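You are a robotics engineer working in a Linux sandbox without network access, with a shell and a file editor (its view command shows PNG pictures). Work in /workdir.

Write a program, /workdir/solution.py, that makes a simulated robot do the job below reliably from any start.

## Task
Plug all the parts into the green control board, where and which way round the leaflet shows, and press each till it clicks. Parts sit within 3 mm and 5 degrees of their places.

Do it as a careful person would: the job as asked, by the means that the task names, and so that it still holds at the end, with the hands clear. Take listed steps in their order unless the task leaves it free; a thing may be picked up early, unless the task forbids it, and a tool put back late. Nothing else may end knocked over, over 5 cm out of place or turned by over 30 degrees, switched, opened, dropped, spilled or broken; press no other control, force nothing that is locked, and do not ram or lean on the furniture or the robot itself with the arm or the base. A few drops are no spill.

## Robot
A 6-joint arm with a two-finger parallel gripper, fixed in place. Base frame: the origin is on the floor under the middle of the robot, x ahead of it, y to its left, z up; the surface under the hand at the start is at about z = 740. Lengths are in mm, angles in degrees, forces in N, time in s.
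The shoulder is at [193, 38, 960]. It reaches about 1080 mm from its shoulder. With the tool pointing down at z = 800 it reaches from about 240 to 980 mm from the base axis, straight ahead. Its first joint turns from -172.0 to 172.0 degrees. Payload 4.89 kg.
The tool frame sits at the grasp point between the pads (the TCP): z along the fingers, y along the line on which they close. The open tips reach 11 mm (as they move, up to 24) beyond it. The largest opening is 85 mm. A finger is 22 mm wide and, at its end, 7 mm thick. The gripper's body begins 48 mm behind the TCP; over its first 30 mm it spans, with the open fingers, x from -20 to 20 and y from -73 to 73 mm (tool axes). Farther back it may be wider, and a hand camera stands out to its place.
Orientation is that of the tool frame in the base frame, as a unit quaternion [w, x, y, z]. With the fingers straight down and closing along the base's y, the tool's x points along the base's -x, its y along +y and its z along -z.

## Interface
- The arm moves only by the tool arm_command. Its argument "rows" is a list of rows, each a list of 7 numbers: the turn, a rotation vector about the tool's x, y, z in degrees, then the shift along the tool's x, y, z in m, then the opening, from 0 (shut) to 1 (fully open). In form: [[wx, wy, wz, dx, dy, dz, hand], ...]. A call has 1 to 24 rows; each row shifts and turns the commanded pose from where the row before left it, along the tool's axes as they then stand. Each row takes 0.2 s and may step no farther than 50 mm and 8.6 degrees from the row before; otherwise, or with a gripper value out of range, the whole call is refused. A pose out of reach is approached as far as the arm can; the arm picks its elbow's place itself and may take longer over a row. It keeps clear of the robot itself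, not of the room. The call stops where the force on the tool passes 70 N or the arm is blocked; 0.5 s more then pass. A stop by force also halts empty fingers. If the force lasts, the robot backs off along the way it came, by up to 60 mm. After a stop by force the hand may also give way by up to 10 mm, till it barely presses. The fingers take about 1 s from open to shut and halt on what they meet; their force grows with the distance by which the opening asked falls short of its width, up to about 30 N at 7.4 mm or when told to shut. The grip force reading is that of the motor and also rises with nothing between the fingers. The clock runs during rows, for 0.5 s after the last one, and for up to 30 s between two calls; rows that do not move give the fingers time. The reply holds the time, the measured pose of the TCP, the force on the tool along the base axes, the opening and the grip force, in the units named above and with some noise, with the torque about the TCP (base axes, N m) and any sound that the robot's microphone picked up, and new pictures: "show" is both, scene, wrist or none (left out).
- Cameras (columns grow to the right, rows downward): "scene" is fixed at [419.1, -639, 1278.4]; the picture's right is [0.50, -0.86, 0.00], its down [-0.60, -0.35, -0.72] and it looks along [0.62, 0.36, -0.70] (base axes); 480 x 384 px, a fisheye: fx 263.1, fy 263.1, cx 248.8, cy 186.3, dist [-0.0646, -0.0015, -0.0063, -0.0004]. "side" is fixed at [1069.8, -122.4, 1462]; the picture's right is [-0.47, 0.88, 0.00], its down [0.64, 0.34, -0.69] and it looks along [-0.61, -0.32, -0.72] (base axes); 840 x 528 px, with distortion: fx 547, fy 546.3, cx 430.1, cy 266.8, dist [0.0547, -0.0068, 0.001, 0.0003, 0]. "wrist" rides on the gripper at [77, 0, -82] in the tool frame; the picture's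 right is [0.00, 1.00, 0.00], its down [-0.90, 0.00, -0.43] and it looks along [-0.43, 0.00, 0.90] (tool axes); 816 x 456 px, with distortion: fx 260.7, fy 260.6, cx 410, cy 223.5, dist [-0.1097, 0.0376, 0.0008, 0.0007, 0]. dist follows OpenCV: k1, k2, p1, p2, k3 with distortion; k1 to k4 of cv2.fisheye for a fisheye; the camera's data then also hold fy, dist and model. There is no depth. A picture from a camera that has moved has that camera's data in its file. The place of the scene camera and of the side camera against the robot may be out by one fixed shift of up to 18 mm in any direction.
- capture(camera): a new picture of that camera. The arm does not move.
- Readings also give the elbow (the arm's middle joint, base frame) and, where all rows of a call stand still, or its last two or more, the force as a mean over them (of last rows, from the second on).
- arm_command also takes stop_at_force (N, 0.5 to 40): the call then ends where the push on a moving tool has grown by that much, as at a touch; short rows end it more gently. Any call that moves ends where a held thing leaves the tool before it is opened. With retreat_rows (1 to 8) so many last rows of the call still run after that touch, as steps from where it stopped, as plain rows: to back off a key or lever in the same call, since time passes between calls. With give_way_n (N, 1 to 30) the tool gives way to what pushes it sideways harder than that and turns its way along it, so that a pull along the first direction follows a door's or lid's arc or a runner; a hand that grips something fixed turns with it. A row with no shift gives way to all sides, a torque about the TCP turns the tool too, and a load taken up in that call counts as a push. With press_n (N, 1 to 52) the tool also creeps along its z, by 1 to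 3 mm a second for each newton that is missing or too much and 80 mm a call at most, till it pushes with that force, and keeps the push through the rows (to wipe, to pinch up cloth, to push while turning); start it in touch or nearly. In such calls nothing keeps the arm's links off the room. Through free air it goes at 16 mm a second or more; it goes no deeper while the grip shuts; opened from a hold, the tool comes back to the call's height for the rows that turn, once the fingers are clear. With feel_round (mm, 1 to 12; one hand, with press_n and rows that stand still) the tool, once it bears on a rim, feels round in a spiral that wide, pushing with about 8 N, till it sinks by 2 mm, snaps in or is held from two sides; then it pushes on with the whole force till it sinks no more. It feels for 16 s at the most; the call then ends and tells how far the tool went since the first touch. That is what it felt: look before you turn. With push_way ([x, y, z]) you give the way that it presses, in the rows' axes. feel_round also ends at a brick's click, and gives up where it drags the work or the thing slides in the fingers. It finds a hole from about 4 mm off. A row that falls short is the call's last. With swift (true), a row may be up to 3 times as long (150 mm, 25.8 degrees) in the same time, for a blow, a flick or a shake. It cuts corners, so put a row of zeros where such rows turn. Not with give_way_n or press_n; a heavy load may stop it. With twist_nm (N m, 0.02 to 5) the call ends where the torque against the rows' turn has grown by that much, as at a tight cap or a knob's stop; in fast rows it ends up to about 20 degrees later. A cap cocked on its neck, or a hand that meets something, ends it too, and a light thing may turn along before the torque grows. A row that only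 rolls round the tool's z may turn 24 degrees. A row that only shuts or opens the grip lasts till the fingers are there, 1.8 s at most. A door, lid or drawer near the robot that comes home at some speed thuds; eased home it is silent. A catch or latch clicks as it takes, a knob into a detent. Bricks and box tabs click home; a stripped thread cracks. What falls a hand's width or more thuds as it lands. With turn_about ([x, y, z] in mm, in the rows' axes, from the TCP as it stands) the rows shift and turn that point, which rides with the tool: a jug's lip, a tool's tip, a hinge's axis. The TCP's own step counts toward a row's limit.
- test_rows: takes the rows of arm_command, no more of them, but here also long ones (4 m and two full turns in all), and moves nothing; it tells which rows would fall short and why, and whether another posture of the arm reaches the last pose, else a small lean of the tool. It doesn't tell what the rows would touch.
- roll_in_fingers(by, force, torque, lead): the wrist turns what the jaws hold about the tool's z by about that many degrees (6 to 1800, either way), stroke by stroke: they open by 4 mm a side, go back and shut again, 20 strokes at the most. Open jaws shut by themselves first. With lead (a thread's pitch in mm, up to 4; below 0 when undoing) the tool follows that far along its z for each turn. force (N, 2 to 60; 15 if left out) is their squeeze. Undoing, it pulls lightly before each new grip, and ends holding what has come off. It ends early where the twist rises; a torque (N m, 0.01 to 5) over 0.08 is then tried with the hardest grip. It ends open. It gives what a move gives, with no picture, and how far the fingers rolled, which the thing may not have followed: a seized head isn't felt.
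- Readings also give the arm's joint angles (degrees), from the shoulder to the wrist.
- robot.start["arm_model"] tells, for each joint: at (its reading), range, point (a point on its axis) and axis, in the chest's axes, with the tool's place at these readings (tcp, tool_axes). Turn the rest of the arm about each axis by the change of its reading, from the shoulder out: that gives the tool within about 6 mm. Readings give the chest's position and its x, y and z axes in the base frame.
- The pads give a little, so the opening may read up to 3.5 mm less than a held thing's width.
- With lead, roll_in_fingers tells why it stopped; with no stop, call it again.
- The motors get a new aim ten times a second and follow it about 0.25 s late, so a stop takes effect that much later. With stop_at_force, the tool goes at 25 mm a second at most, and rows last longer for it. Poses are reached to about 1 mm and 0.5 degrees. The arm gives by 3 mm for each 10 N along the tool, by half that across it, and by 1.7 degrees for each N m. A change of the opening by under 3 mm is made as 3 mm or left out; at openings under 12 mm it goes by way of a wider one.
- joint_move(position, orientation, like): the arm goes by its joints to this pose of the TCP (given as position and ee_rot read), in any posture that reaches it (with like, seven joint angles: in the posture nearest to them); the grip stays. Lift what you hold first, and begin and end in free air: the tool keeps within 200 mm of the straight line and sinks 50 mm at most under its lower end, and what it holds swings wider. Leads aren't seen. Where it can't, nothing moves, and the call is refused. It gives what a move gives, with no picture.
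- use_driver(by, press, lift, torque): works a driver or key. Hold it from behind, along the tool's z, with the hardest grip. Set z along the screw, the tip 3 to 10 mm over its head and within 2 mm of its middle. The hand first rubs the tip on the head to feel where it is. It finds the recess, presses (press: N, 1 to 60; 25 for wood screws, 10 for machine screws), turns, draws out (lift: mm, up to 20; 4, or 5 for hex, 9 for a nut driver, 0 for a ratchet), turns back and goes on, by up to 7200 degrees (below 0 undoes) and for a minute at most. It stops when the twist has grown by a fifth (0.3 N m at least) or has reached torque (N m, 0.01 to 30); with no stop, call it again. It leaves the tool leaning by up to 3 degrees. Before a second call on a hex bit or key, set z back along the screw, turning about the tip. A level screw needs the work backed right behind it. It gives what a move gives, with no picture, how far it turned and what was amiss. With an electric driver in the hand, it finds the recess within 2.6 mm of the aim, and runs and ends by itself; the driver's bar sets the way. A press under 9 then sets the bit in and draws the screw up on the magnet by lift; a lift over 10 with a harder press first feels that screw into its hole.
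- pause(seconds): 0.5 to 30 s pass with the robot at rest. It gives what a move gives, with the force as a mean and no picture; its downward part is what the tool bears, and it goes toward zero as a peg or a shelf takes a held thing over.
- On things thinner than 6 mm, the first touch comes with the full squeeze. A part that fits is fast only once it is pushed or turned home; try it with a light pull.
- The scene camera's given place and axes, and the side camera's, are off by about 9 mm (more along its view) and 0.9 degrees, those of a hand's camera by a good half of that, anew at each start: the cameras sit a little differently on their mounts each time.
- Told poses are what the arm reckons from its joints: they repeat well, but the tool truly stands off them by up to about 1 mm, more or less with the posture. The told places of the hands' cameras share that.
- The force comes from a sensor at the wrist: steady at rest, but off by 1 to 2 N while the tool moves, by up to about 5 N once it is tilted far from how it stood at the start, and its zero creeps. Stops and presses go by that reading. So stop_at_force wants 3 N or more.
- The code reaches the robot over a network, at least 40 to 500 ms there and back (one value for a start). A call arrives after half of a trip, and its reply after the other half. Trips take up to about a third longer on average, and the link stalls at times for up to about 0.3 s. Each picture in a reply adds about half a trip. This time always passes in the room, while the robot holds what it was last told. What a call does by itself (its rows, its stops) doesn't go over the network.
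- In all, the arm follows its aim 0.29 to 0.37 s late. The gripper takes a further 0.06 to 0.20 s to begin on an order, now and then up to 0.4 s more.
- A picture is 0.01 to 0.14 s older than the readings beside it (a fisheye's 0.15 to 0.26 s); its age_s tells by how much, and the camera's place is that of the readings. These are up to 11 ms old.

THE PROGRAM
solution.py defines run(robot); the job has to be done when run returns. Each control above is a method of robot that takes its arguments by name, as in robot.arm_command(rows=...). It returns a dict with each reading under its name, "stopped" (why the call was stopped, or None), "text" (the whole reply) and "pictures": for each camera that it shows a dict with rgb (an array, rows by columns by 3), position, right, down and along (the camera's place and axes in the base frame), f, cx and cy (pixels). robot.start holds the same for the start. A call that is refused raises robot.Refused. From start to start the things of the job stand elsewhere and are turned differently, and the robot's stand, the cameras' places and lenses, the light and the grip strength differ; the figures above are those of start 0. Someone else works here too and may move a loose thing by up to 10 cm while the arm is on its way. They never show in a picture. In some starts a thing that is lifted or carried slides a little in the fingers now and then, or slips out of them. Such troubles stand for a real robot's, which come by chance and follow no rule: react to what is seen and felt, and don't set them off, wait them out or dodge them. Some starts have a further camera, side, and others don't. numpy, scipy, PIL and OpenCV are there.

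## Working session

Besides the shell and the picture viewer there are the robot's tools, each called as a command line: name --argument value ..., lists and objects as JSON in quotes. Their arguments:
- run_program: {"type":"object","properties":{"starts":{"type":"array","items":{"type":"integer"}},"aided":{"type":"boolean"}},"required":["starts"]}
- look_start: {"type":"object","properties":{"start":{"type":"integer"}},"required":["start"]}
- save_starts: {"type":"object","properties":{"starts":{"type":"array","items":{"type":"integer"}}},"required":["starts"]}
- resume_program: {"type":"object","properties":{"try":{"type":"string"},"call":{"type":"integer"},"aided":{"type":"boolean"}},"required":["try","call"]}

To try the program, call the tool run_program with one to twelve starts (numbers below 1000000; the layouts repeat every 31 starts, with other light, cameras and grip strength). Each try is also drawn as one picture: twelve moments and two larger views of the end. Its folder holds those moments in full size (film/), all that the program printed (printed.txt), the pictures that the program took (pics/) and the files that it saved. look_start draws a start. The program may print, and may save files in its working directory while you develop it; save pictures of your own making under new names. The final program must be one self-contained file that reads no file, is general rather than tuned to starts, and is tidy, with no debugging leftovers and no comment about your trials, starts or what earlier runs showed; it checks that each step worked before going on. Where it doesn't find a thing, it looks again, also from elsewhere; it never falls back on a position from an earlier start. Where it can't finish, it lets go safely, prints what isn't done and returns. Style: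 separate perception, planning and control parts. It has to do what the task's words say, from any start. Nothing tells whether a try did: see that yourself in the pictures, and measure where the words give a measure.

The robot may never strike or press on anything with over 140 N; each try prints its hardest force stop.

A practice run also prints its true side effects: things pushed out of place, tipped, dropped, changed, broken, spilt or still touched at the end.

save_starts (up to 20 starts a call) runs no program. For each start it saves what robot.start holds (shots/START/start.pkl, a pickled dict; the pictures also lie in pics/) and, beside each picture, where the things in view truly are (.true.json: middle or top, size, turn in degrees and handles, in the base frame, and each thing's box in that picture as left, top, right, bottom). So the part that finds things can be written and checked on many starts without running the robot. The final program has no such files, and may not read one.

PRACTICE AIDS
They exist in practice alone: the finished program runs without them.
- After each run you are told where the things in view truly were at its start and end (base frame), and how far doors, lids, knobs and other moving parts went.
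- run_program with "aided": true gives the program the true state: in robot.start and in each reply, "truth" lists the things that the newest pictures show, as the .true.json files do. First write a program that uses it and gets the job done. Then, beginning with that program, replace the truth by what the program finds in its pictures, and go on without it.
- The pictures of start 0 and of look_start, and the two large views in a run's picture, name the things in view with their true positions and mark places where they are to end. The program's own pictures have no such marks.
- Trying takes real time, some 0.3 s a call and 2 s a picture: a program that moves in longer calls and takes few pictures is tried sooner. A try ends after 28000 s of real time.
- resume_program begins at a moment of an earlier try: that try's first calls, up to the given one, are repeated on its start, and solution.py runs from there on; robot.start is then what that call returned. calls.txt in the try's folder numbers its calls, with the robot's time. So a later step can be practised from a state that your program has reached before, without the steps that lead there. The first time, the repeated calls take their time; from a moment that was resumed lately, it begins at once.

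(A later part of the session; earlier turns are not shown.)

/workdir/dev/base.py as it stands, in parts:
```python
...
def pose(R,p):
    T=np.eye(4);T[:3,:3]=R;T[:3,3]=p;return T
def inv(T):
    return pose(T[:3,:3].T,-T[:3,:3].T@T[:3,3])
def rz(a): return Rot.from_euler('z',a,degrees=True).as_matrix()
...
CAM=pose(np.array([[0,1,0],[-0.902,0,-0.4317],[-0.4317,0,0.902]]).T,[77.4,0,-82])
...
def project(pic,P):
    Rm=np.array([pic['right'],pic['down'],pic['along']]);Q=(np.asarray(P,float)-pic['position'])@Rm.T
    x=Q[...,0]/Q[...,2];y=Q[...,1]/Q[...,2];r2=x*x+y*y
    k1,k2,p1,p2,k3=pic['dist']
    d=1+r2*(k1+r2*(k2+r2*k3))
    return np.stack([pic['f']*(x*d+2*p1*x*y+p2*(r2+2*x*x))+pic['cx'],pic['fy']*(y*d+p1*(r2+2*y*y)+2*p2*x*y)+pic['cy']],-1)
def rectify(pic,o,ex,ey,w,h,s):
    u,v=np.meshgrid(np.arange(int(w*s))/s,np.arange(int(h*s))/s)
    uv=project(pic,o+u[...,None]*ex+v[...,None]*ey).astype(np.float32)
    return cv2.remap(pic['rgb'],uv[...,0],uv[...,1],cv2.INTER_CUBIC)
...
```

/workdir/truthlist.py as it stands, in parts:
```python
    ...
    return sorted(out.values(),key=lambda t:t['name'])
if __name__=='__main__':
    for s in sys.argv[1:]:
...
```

```bash
cd /workdir; cat > /tmp/v.py <<'E'
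import sys;sys.path.insert(0,'/workdir/dev')
from base import *
import json
l=pickle.load(open('runs/006_start0/log.pkl','rb'))
tr=json.load(open('shots/0/pics/000_wrist.true.json'))['things']
def crop(p,P,half,n=360):
    P=np.array(P,float);al=P-p['position'];al/=np.linalg.norm(al)
    r=np.array(p['right']);r=r-al*(r@al);r/=np.linalg.norm(r);d=np.cross(al,r)
    im=rectify(p,P-half*r-half*d,r,d,2*half,2*half,n/(2*half))
    return cv2.resize(((im/255.)**0.7*255).astype(np.uint8),(n,n))
def sheet(ids,name):
    rows=[]
    for i in ids:
        ims=[crop(r['pictures']['wrist'],tr[i]['centre'],max(tr[i]['size'])*0.5+10,315) for t,r in l if len(t)==4 and t[0]!='board' and t[1]==i]
        while len(ims)<6: ims.append(ims[0]*0)
        rows.append(np.hstack(ims))
    cv2.imwrite(name,np.vstack(rows)[...,::-1])
sheet([1,2,4,6],'pics/m.png')
sheet([7,8,9,10],'pics/m2.png')
sheet([11,12,13,3],'pics/m3.png')
E
python3 /tmp/v.py
```

```text
Traceback (most recent call last):
  File "/tmp/v.py", line 20, in <module>
    sheet([11,12,13,3],'pics/m3.png')
    ~~~~~^^^^^^^^^^^^^^^^^^^^^^^^^^^^
  File "/tmp/v.py", line 15, in sheet
    while len(ims)<6: ims.append(ims[0]*0)
                                 ~~~^^^
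IndexError: list index out of range
```

View /workdir/pics/m.png

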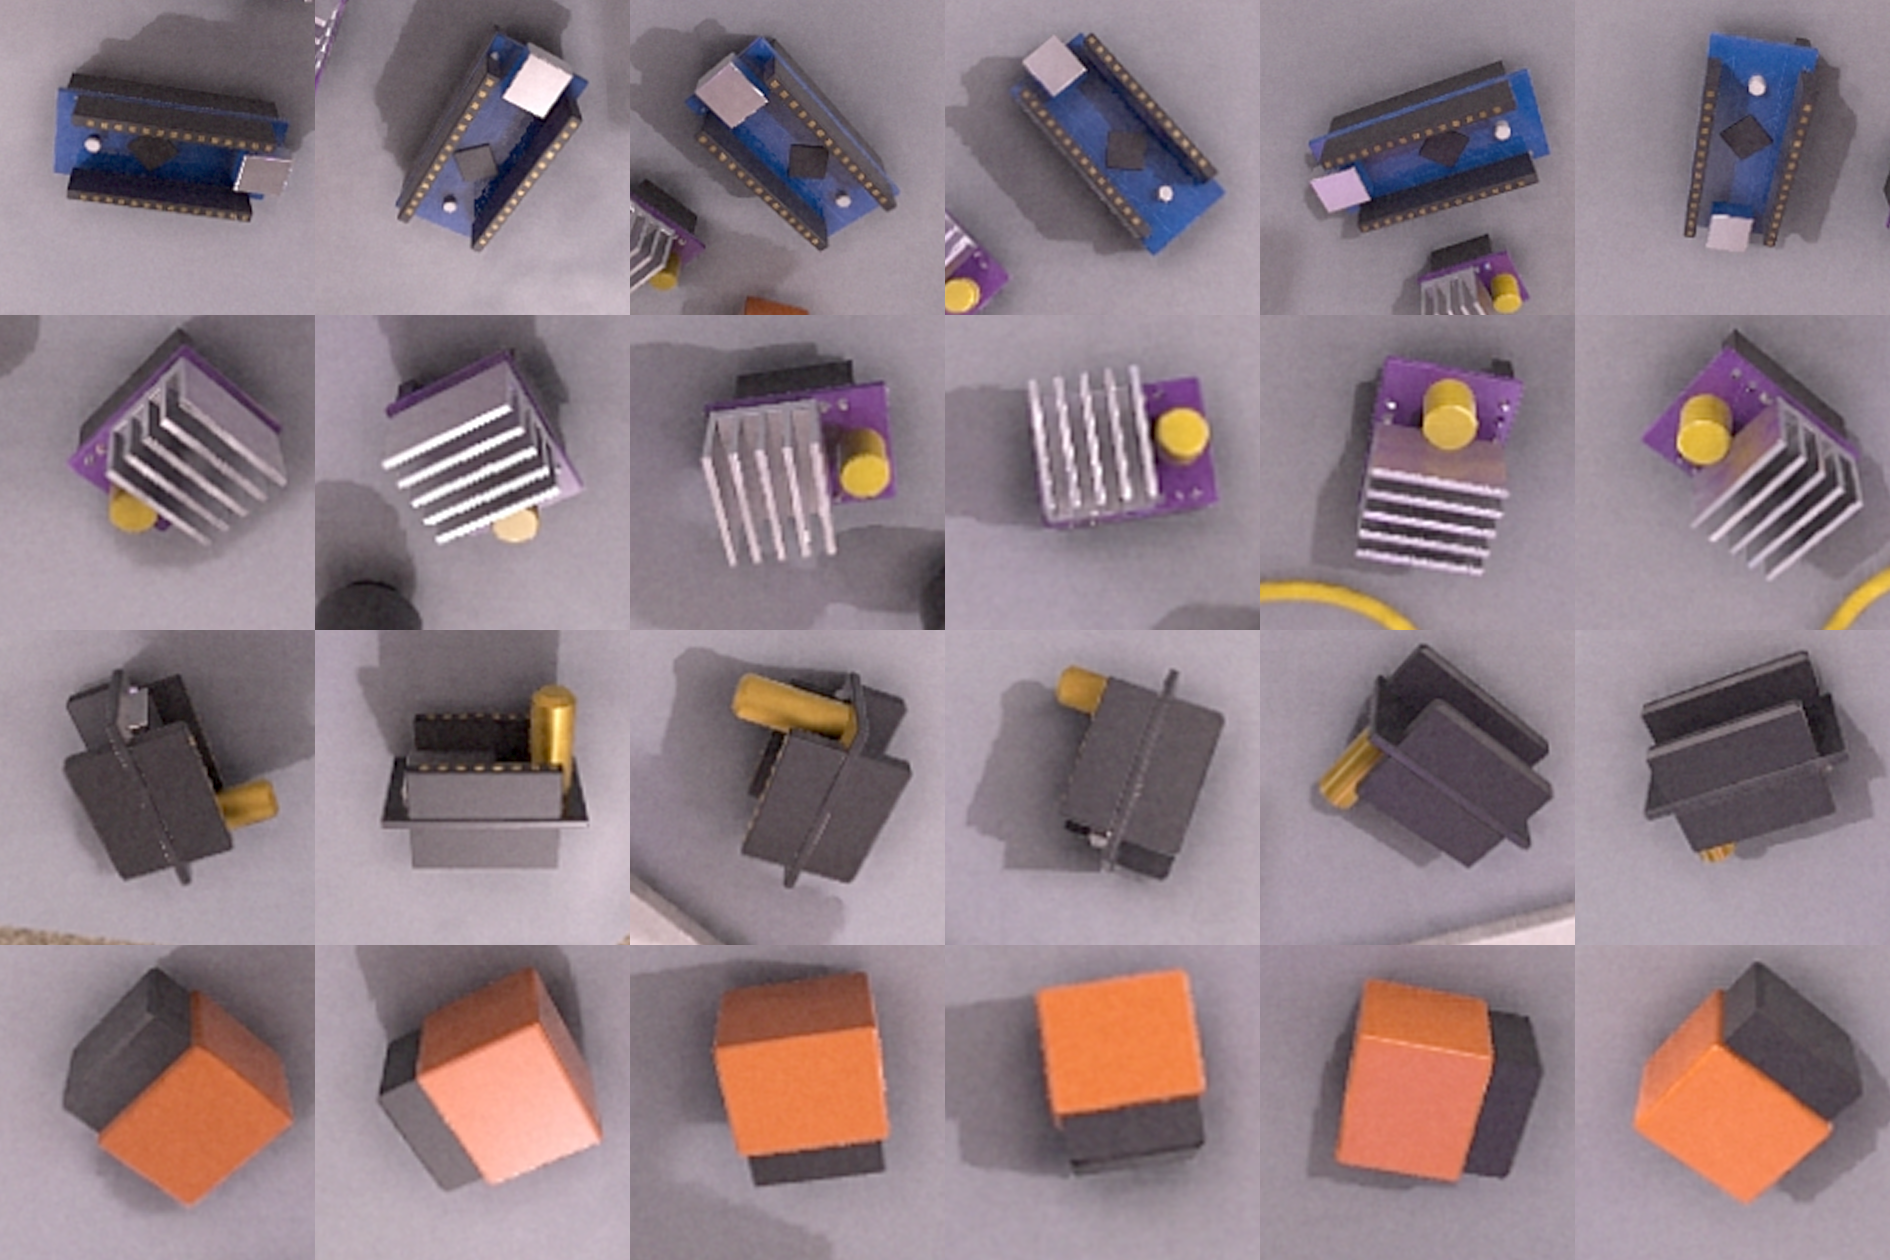

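View /workdir/pics/m2.png

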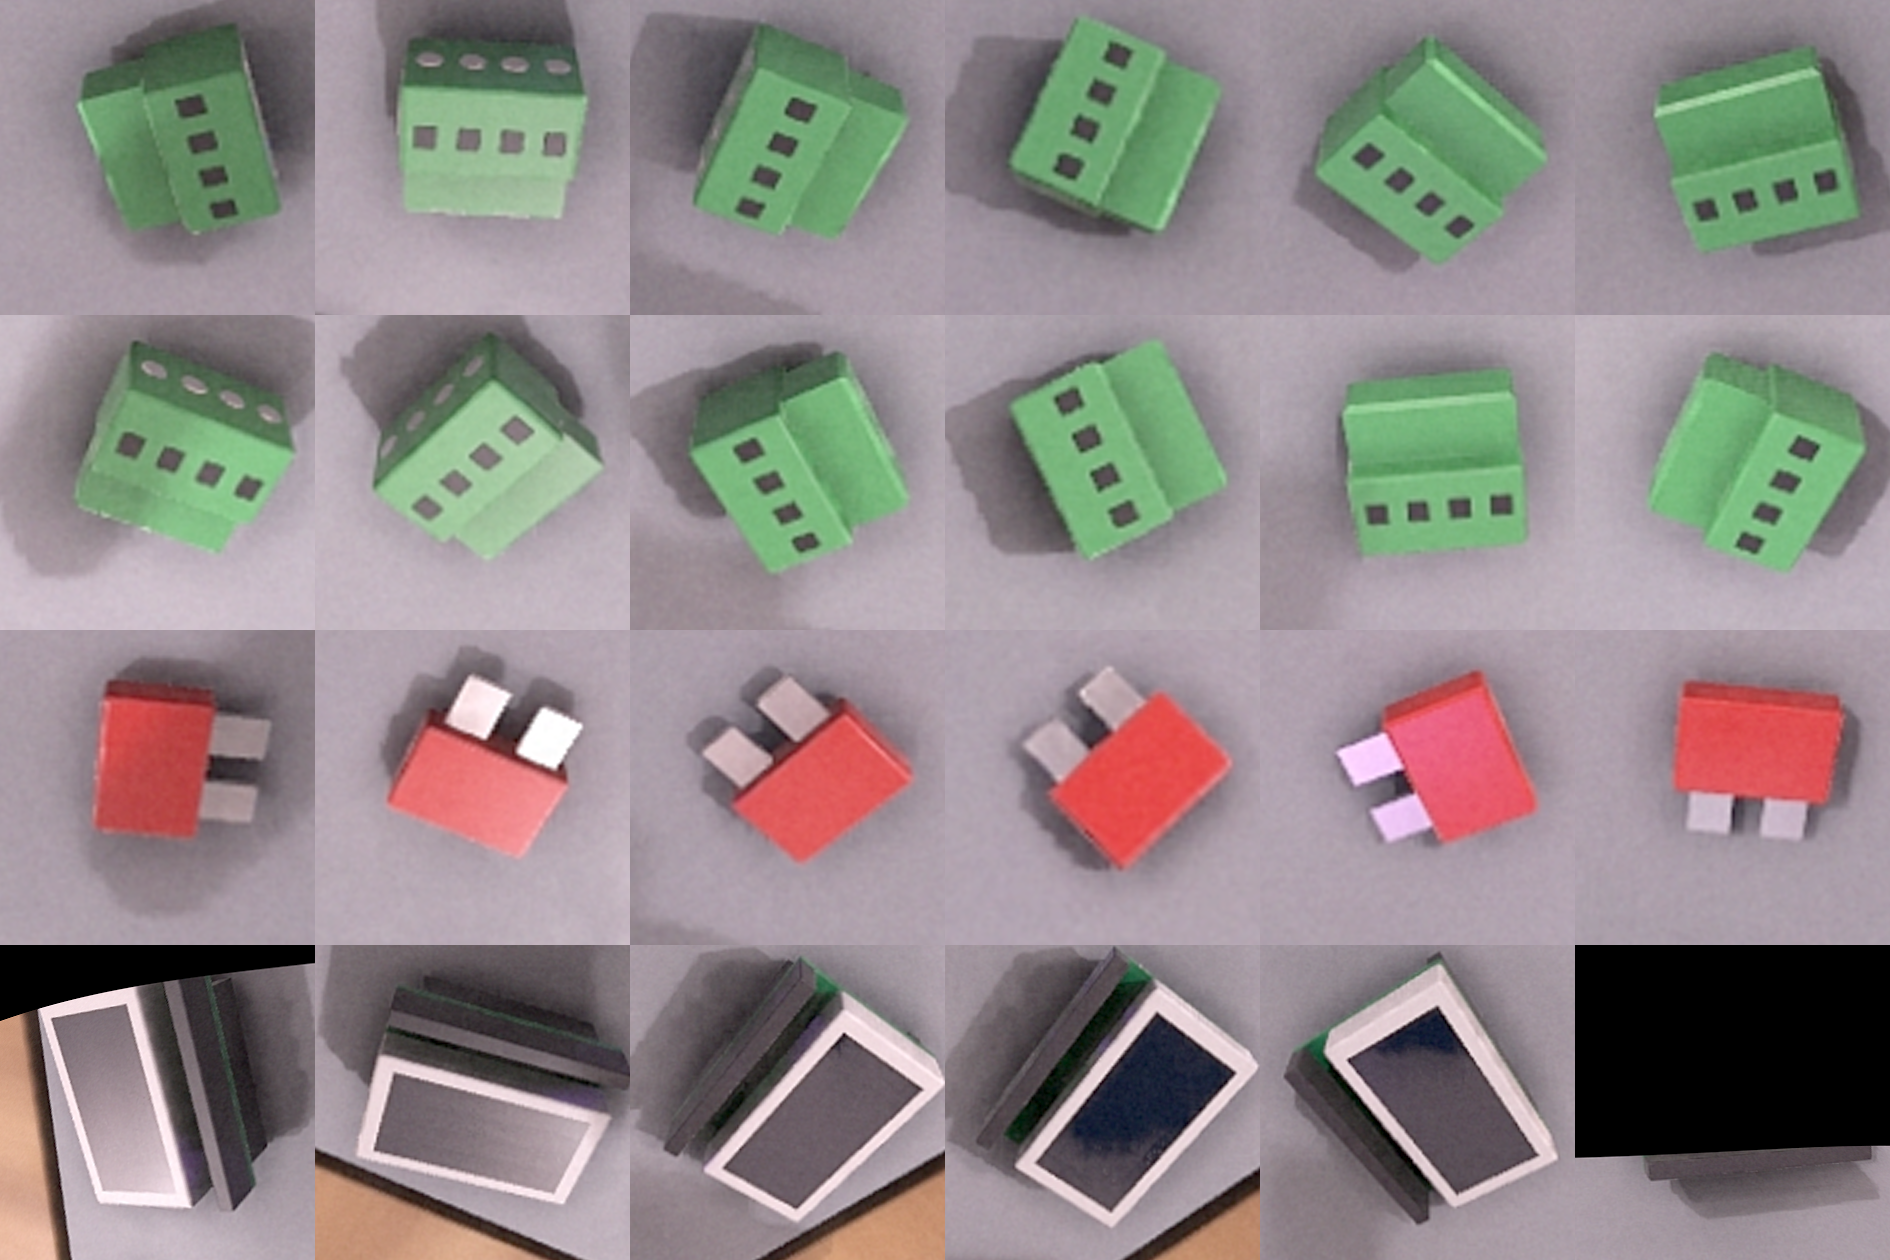

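View /workdir/pics/m3.png

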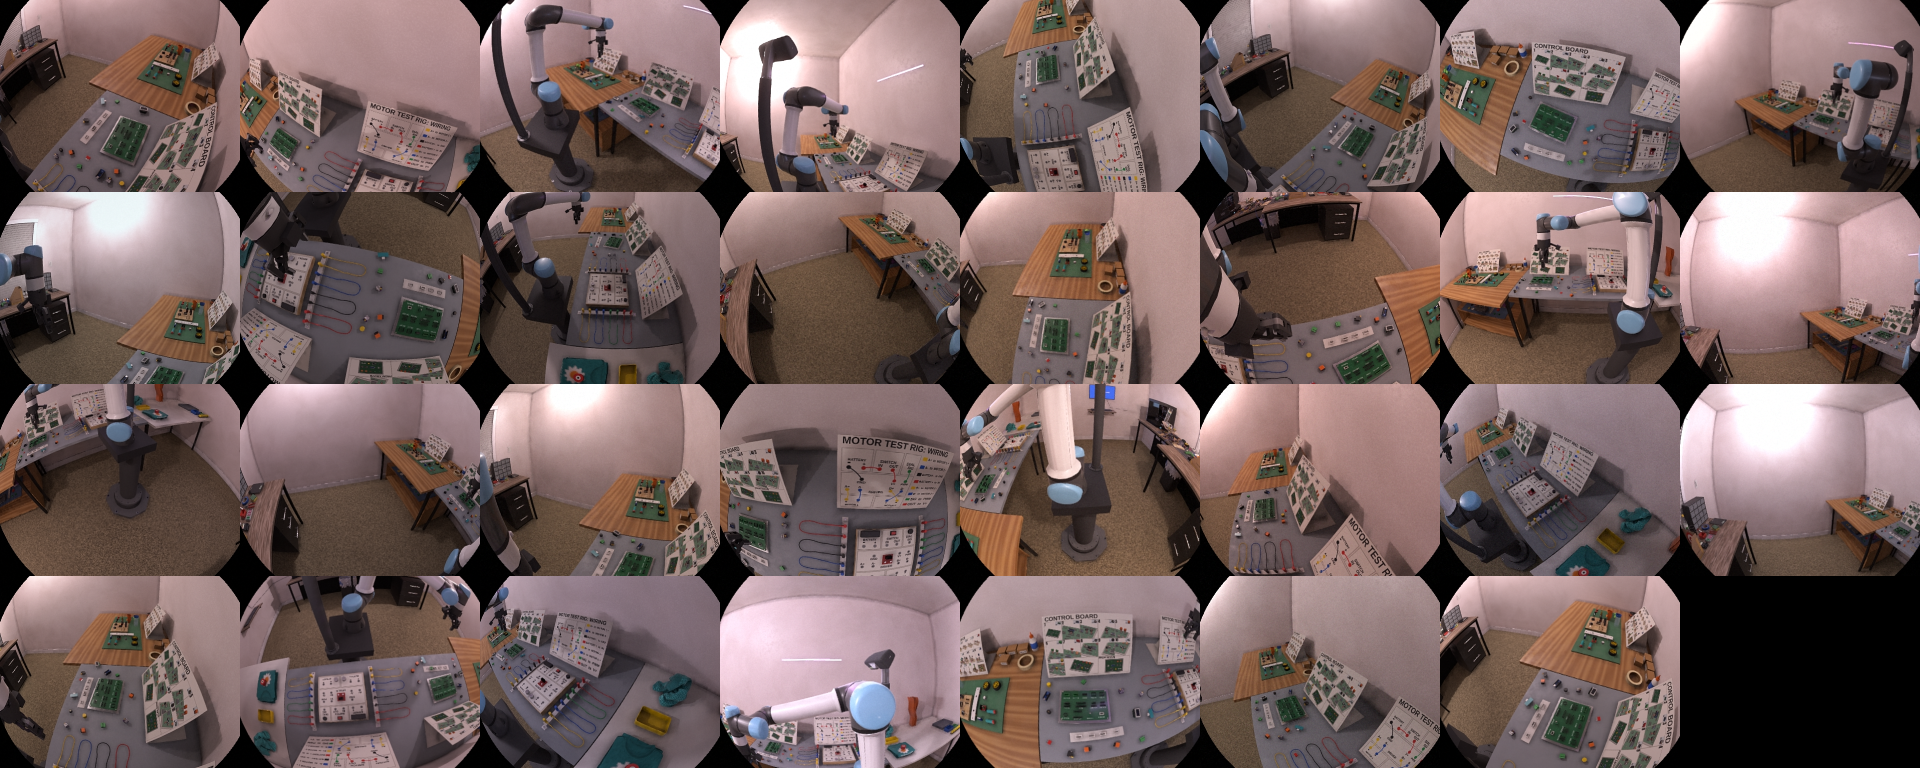

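```bash
cd /workdir; sed -i 's/^sheet(.*//' /tmp/v.py; cat >> /tmp/v.py <<'E'
sheet([11,12],'pics/m3.png')
b=[(t,r['pictures']['wrist']) for t,r in l if t[0]=='board']
print([t for t,p in b])
def big(p):
    im=p['rgb'][30:330,170:650]
    return cv2.resize(((im/255.)**0.6*255).astype(np.uint8),None,fx=2,fy=2,interpolation=cv2.INTER_CUBIC)[...,::-1]
cv2.imwrite('pics/m.png',np.vstack([np.hstack([big(b[0][1]),big(b[4][1])]),np.hstack([big(b[7][1]),big(b[10][1])])]))
E
python3 /tmp/v.py
```

```text
[('board', -173, -60, -30), ('board', -173, 0, -30), ('board', -173, 60, -30), ('board', -173, 60, 30), ('board', -173, 0, 30), ('board', -173, -60, 30), ('board', -83, -60, -30), ('board', -83, 0, -30), ('board', -83, 60, -30), ('board', -83, 60, 30), ('board', -83, 0, 30), ('board', -83, -60, 30), ('board', 7, -60, -30), ('board', 7, 0, -30), ('board', 7, 60, -30), ('board', 7, 60, 30), ('board', 7, 0, 30), ('board', 7, -60, 30), ('board', 97, -60, -30), ('board', 97, 0, -30), ('board', 97, 60, -30), ('board', 97, 60, 30), ('board', 97, 0, 30), ('board', 97, -60, 30)]
```

View /workdir/pics/m3.png

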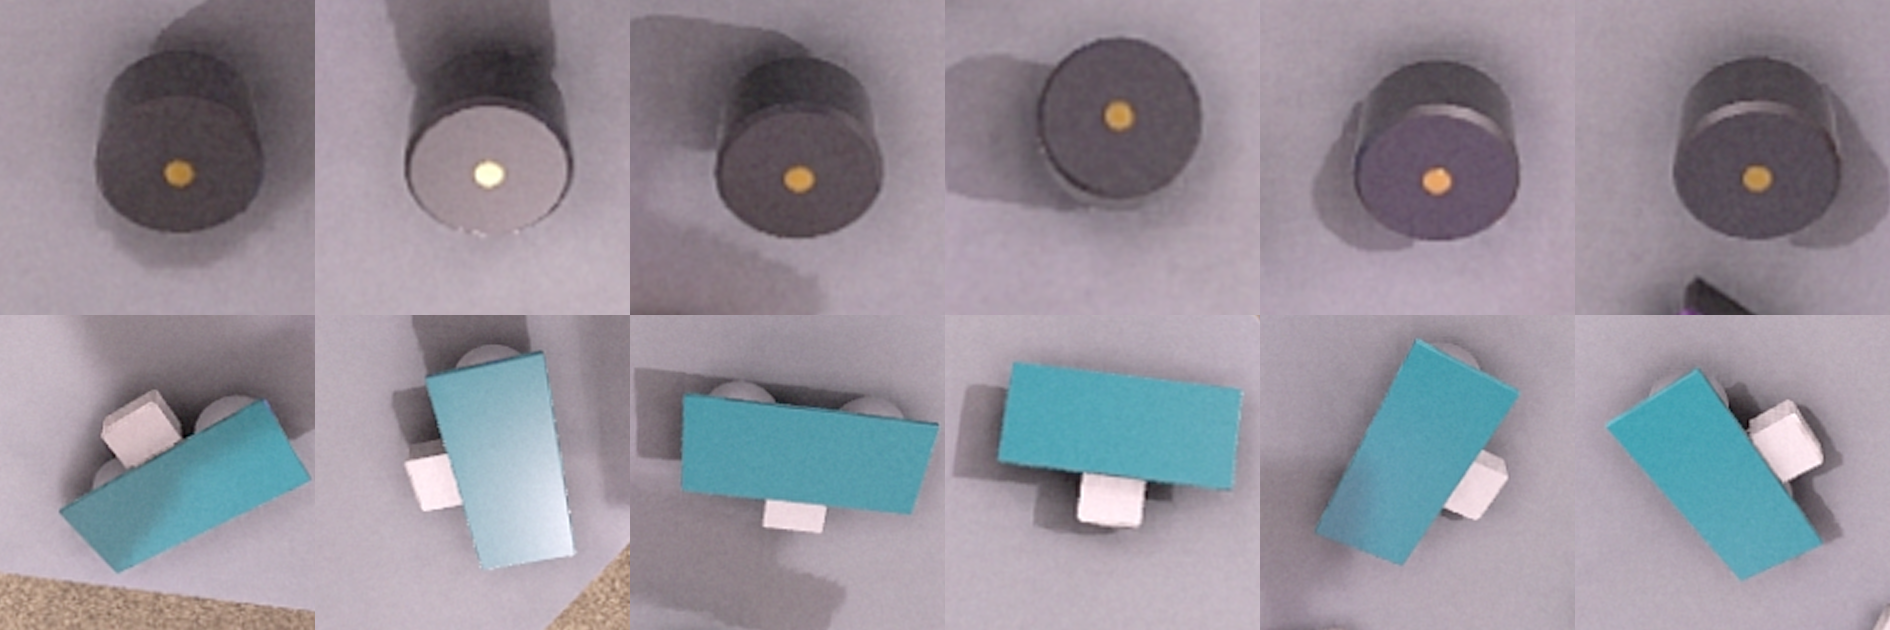

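View /workdir/pics/m.png

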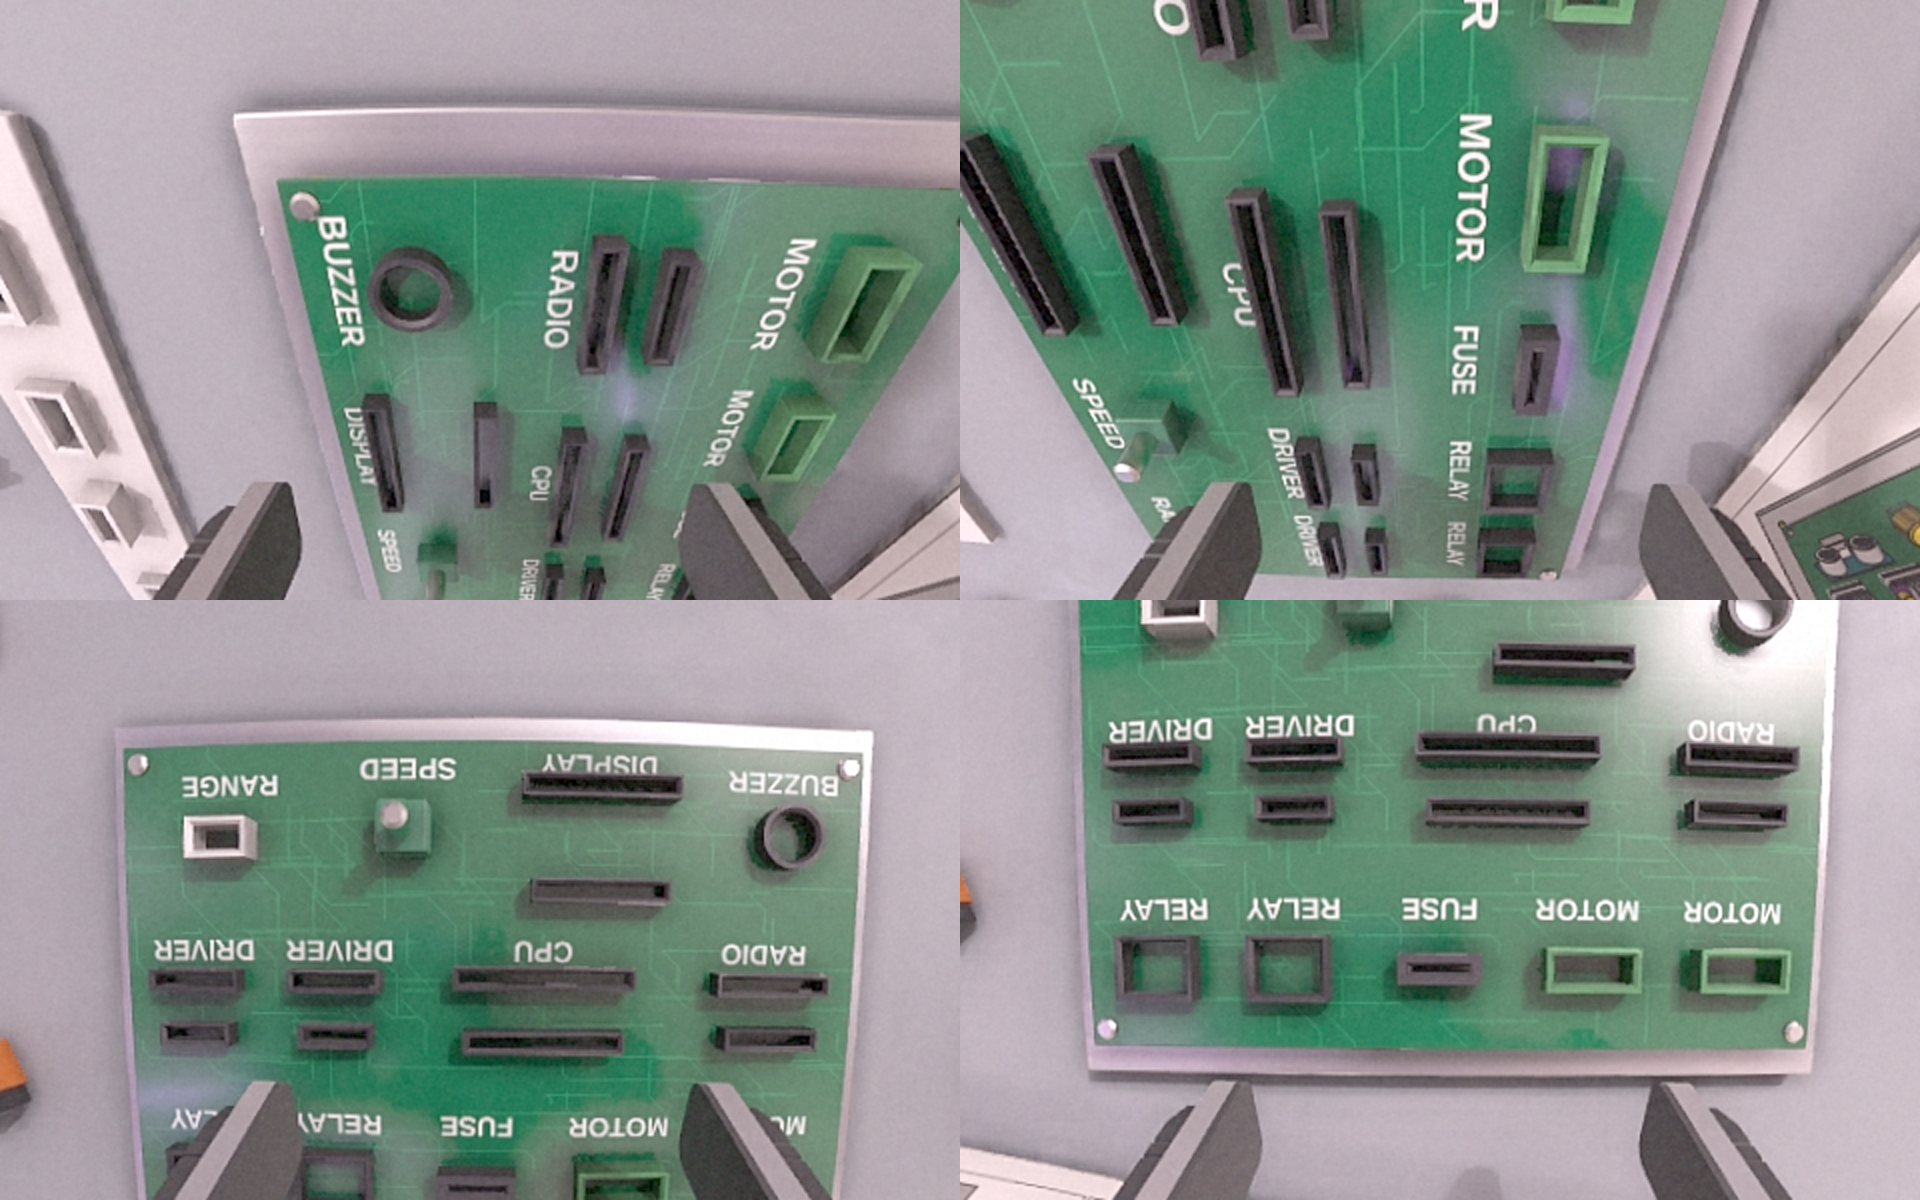

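```bash
cd /workdir; cat >> dev/base.py <<'E'
def cam_of(p):
    R=np.array([p['right'],p['down'],p['along']]).T
    u,_,vt=np.linalg.svd(R)
    return pose(u@vt,p['position'])
def with_cam(p,C):
    q=dict(p);q['right'],q['down'],q['along']=C[:3,:3].T;q['position']=C[:3,3];return q
def se3(v):
    return pose(Rot.from_rotvec(np.radians(v[:3])).as_matrix(),v[3:6])
E
cat > dev/ba.py <<'E'
import sys;sys.path.insert(0,'/workdir/dev')
from base import *
from scipy.optimize import least_squares
l=pickle.load(open('runs/006_start0/log.pkl','rb'))
b=[r['pictures']['wrist'] for t,r in l if t[0]=='board']
B=pose(rz(-173),[656,-517,740]);S=4
def ortho(p,z,B=B,S=S):
    return rectify(p,(B@[-120,90,z,1])[:3],B[:3,0],-B[:3,1],240,180,S)
def hp(im):
    g=im[...,0].astype(np.float32);return g-cv2.GaussianBlur(g,(0,0),8)
Z=15
ors=[ortho(p,Z) for p in b]
cv2.imwrite('pics/m.png',np.vstack([np.hstack([ors[7],ors[10]]),np.hstack([ors[19],ors[22]])])[...,::-1])
E
python3 dev/ba.py
```

```text
(no output)
```

View /workdir/pics/m.png

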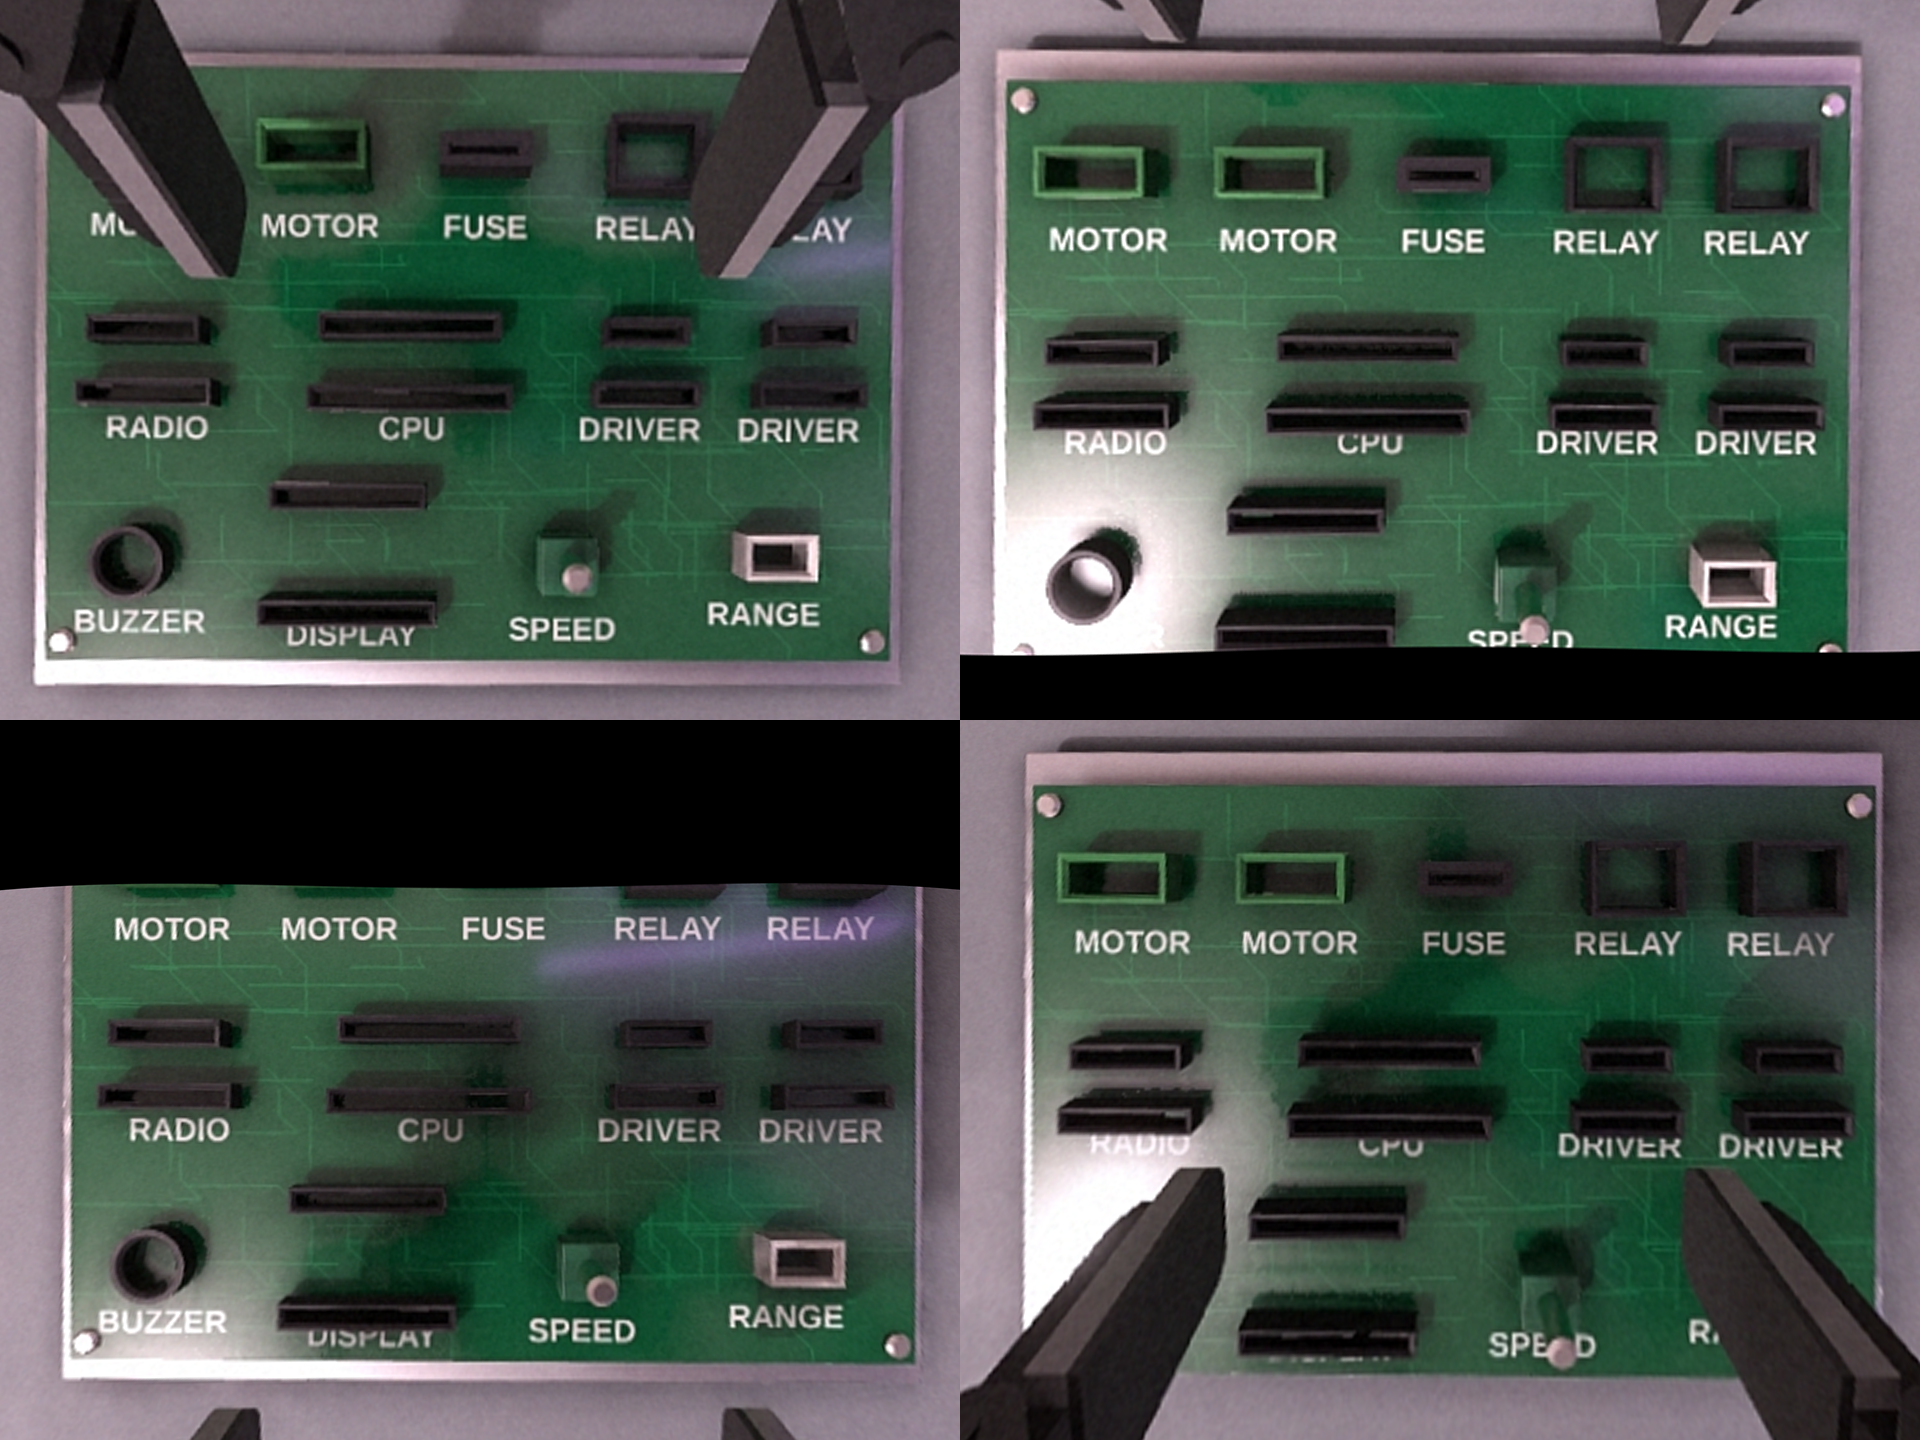

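```bash
cd /workdir; cat > dev/ba.py <<'E'
import sys;sys.path.insert(0,'/workdir/dev')
from base import *
from scipy.optimize import least_squares
l=pickle.load(open('runs/006_start0/log.pkl','rb'))
b=[r['pictures']['wrist'] for t,r in l if t[0]=='board']
ADV=dict(A=722,B=722,C=722,D=722,E=667,F=611,G=778,I=278,L=611,M=833,N=722,O=778,P=667,R=722,S=667,T=611,U=722,V=667,Y=667,Z=611)
def glyph(ch,w,h,t):
    im=np.zeros((400,400),np.uint8);cv2.putText(im,ch,(50,300),cv2.FONT_HERSHEY_SIMPLEX,10,255,1)
    x,y,ww,hh=cv2.boundingRect(im);ys,xs=np.nonzero(im)
    return (xs-x+.5)/ww,(ys-y+.5)/hh
def label(text,em,S=4,pad=1.5):
    W=sum(ADV[c] for c in text)*em/1000;H=.688*em;t=.135*em;K=16
    w=int(round((W+2*pad)*S/2))*2+1;h=int(round((H+2*pad)*S/2))*2+1
    im=np.zeros((h*K//S,w*K//S),np.uint8);x=-W/2
    for c in text:
        a=ADV[c]*em/1000;u,v=glyph(c,0,0,0);m=(.015 if c in 'AVYT' else .055)*em+t/2
        for uu,vv in zip(u,v): cv2.circle(im,(int((im.shape[1]/2-.5+K*(x+m+uu*(a-2*m)))*16),int((im.shape[0]/2-.5+K*(-H/2+t/2+vv*(H-t)))*16)),int(t/2*K*16),255,-1,shift=4)
        x+=a
    return cv2.GaussianBlur(cv2.resize(im,(w,h),interpolation=cv2.INTER_AREA).astype(np.float32),(0,0),1.0)
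L=[('MOTOR',-76,36),('MOTOR',-36,36),('FUSE',3,36),('RELAY',42,36),('RELAY',78,36),('RADIO',-74,-12),('CPU',-14,-12),('DRIVER',40,-12),('DRIVER',78,-12),('BUZZER',-78,-58),('DISPLAY',-28,-61),('SPEED',22,-59),('RANGE',70,-55)]
if __name__=='__main__':
    B=pose(rz(-173),[656,-517,740]);S=4
    def match(p,B,T,xy,z,rad):
        h,w=T.shape;n=int(rad*S)
        o=B@[xy[0]-(w//2+n)/S,xy[1]+(h//2+n)/S,z,1]
        im=rectify(p,o[:3],B[:3,0],-B[:3,1],(w+2*n+.5)/S,(h+2*n+.5)/S,S)[...,0].astype(np.float32)
        c=cv2.matchTemplate(im,T,cv2.TM_CCOEFF_NORMED);j,i=np.unravel_index(c.argmax(),c.shape)
        if not(0<i<2*n and 0<j<2*n): return 0,None
        dx=.5*(c[j,i-1]-c[j,i+1])/(c[j,i-1]+c[j,i+1]-2*c[j,i]);dy=.5*(c[j-1,i]-c[j+1,i])/(c[j-1,i]+c[j+1,i]-2*c[j,i])
        return c[j,i],project(p,(B@[xy[0]+(i+dx-n)/S,xy[1]-(j+dy-n)/S,z,1])[:3])
    em=7.6;Z=9;X=np.eye(4);P=np.array([x[1:] for x in L],float);devs=np.zeros((len(b),6))
    tools=[cam_of(p)@inv(CAM) for p in b]
    for it in range(4):
        cams=[with_cam(p,t@se3(d)@CAM@X) for p,t,d in zip(b,tools,devs)]
        for e in ((7.0,7.2,7.4,7.6,7.8,8.0) if it==0 else np.arange(-2,3)*.05+em):
            Ts=[label(x[0],e) for x in L[:5]]
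            sc=np.mean([match(cams[22],B,T,xy,Z,10)[0] for T,xy in zip(Ts,P)])
            if e in(7.0,) or sc>=best or (it and e==em-.1): best,be=sc,e
        em=be;print('em',em,best)
        Ts=[label(x[0],em) for x in L]
        obs=[]
        for k,p in enumerate(cams):
            for j,T in enumerate(Ts):
                s,uv=match(p,B,T,P[j],Z,10 if it==0 else 2)
                if s>.72: obs.append((k,j,uv,s))
        print(len(obs),np.bincount([o[1] for o in obs]))
        K=np.array([o[0] for o in obs]);J=np.array([o[1] for o in obs]);UV=np.array([o[2] for o in obs])
        def res(v,full=False):
            X=se3(v[:6]);z=v[6];P=v[7:33].reshape(-1,2);d=v[33:].reshape(-1,6)
            W=(np.c_[P,np.full(13,z),np.ones(13)]@B.T)[:,:3];r=np.zeros_like(UV)
            for k in range(len(b)):
                m=K==k;r[m]=project(with_cam(b[k],tools[k]@se3(d[k])@CAM@X),W[J[m]])-UV[m]
            if full:return r
            return np.r_[r.ravel()/.15,(d/[.05,.05,.05,.2,.2,.2]).ravel(),v[:6]/[1,1,1,6,6,6]]
        v=np.r_[np.zeros(6),Z,P.ravel(),devs.ravel()]
        v=least_squares(res,v,loss='soft_l1',max_nfev=15).x
        X=se3(v[:6]);Z=v[6];P=v[7:33].reshape(-1,2);devs=v[33:].reshape(-1,6)
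        print(v[:7].round(2),np.median(np.abs(res(v,1))),devs.std(0).round(3))
    print(P.round(2));print(devs.round(2))
    cams=[with_cam(p,t@se3(d)@CAM@X) for p,t,d in zip(b,tools,devs)]
    pickle.dump((X,Z,P,cams,B),open('dev/ba0.pkl','wb'))
E
time python3 dev/ba.py
```

```text
em 8.0 0.6616522908210755
97 [ 8 14 17 15  9  7 10  2  2  1  4  5  3]
[-0.56 -0.72 -0.49 -0.76 -0.55  4.77 16.56] 0.44611194819630384 [0.133 0.281 0.167 0.741 0.613 0.243]
em 7.9 0.8274431
165 [16 19 20 20 16 12 15 13 12  4  0 12  6]
[-0.41 -0.63 -0.38 -0.71  0.64  2.62 18.29] 0.2713219176535091 [0.136 0.262 0.164 0.78  0.658 0.246]
em 7.800000000000001 0.8792516
188 [16 22 20 21 17 12 16 20 18  6  0 13  7]
[-0.09 -0.52 -0.31 -1.01  1.53  2.38 18.88] 0.09906815101857092 [0.132 0.17  0.123 0.785 0.779 0.274]
em 7.700000000000001 0.90612394
206 [18 22 20 21 18 14 16 20 18 12  0 13 14]
[-0.08 -0.5  -0.29 -1.02  1.73  1.97 19.31] 0.0725482694130335 [0.115 0.138 0.102 0.805 0.832 0.286]
[[-76.4   33.95]
 [-36.16  33.93]
 [  3.19  33.92]
 [ 42.41  33.8 ]
 [ 78.57  33.78]
 [-74.45 -14.27]
 [-14.14 -14.31]
 [ 40.23 -14.23]
 [ 78.39 -14.25]
 [-78.39 -60.13]
 [-27.65 -62.42]
 [ 22.05 -61.9 ]
 [ 70.22 -58.17]]
[[-0.17  0.01 -0.03  0.21  0.83  0.31]
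 [-0.04  0.02 -0.02 -0.27  0.79  0.44]
 [-0.03  0.01 -0.   -1.12  0.56  0.32]
 [-0.15 -0.05 -0.01 -0.98  1.2   0.24]
 [-0.24 -0.01 -0.06 -0.61  1.19  0.36]
 [-0.25 -0.01 -0.07  0.08  1.3   0.48]
 [-0.01  0.01 -0.04 -1.2   0.69  0.13]
 [-0.01 -0.01 -0.03 -1.08  0.07  0.32]
 [ 0.09 -0.    0.05 -0.91 -0.47  0.18]
 [ 0.   -0.27  0.04 -1.34 -0.68 -0.3 ]
 [ 0.03 -0.18 -0.01 -1.42 -0.02 -0.37]
 [ 0.04 -0.2  -0.01 -1.46 -0.06 -0.41]
 [-0.02 -0.07 -0.2  -0.95 -0.84  0.37]
 [-0.    0.01 -0.08 -0.44 -1.02  0.44]
 [-0.03  0.17 -0.02  0.16 -0.85  0.32]
 [ 0.24  0.11 -0.03  0.17 -1.16  0.21]
 [ 0.25  0.01 -0.1  -0.09 -1.46  0.23]
 [ 0.04 -0.05 -0.46 -1.13 -1.32  0.07]
 [-0.1   0.39 -0.17  0.38 -0.88  0.18]
 [-0.05  0.19 -0.01  0.2  -0.1   0.57]
 [-0.09  0.21  0.    0.51  0.28  0.66]
 [-0.06  0.05 -0.    1.07  0.28  0.67]
 [-0.03  0.09  0.01  1.01 -0.31  0.49]
 [-0.05  0.18 -0.    1.09 -0.98  0.6 ]]
real	0m13.043s
user	0m16.956s
sys	0m0.347s
```

```bash
cd /workdir; cat >> dev/base.py <<'E'
def gn(f,v,n=10,eps=1e-3,c=2.0):
    v=np.array(v,float)
    for _ in range(n):
        r=f(v);J=np.array([(f(v+eps*e)-r)/eps for e in np.eye(len(v))]).T
        w=1/np.sqrt(1+(r/c)**2)
        d=np.linalg.solve((J.T*w)@J+1e-6*np.eye(len(v)),-(J.T*w)@r);v+=d
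        if np.abs(d).max()<1e-3:break
    return v
E
sed -i "s/v=least_squares(res,v,loss='soft_l1',max_nfev=15).x/v=gn(res,v,8)/; s/em=7.6;Z=9/em=7.6;Z=17/; s/for it in range(4)/for it in range(5)/" dev/ba.py; time python3 dev/ba.py
```

```text
em 7.8 0.9003539
206 [18 21 20 21 18 15 17 19 18 12  3 13 11]
[ 0.02 -0.42 -0.27 -1.33  1.8   4.2  18.9 ] 0.04549826098059384 [0.027 0.034 0.02  0.097 0.102 0.19 ]
em 7.7 0.88622284
204 [18 21 20 21 18 13 16 20 18 12  0 13 14]
[ 0.02 -0.43 -0.28 -1.31  1.8   4.19 18.92] 0.0401994630866227 [0.026 0.036 0.019 0.097 0.103 0.184]
em 7.6000000000000005 0.91219234
208 [18 22 20 21 18 15 16 20 18 12  0 13 15]
[ 0.02 -0.43 -0.27 -1.3   1.81  4.19 18.92] 0.0401669533054303 [0.027 0.036 0.02  0.097 0.104 0.184]
em 7.550000000000001 0.9179055
210 [18 22 20 21 18 15 16 20 18 12  1 13 16]
[ 0.02 -0.43 -0.27 -1.3   1.81  4.2  18.91] 0.040364807131751945 [0.028 0.035 0.021 0.097 0.105 0.184]
em 7.550000000000001 0.9179524
210 [18 22 20 21 18 15 16 20 18 12  1 13 16]
[ 0.02 -0.43 -0.27 -1.3   1.81  4.2  18.91] 0.04014174425512351 [0.027 0.035 0.021 0.097 0.105 0.184]
[[-75.43  32.45]
 [-35.63  32.43]
 [  3.27  32.38]
 [ 42.06  32.27]
 [ 77.82  32.24]
 [-73.54 -15.28]
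 [-13.86 -15.34]
 [ 39.93 -15.26]
 [ 77.69 -15.29]
 [-77.49 -60.76]
 [-27.22 -64.02]
 [ 21.96 -62.44]
 [ 69.63 -58.93]]
[[-0.05 -0.1  -0.02  0.16  0.1  -0.33]
 [-0.02 -0.01 -0.05  0.05  0.03 -0.1 ]
 [-0.01 -0.02 -0.02 -0.17 -0.13 -0.16]
 [-0.02 -0.01 -0.01 -0.06 -0.11 -0.1 ]
 [-0.01 -0.08 -0.02 -0.25 -0.03 -0.09]
 [-0.06 -0.07 -0.02 -0.03  0.12 -0.15]
 [ 0.03 -0.02 -0.01 -0.08  0.13  0.01]
 [ 0.02 -0.01 -0.02  0.02  0.07  0.27]
 [ 0.04  0.01  0.    0.02  0.13  0.45]
 [ 0.05 -0.01  0.04 -0.02 -0.    0.32]
 [ 0.03  0.02  0.01 -0.01 -0.06  0.09]
 [ 0.04  0.    0.02 -0.08 -0.11  0.07]
 [ 0.02  0.04  0.01  0.01 -0.04 -0.12]
 [ 0.02  0.03 -0.01  0.06 -0.06  0.04]
 [-0.01  0.03 -0.01  0.13  0.12  0.04]
 [-0.01  0.   -0.   -0.07  0.18  0.08]
 [ 0.    0.01  0.01  0.11  0.01  0.22]
 [ 0.    0.   -0.02  0.01 -0.26 -0.21]
 [-0.02  0.05  0.01  0.05 -0.04 -0.28]
 [-0.01  0.02  0.02 -0.12  0.14 -0.01]
 [-0.03  0.04  0.02  0.15 -0.07  0.05]
 [-0.    0.    0.02  0.01 -0.03  0.06]
 [-0.   -0.    0.02  0.   -0.06 -0.14]
 [-0.02  0.02  0.02  0.1  -0.04  0.12]]
real	0m10.483s
user	0m12.945s
sys	0m0.370s
```

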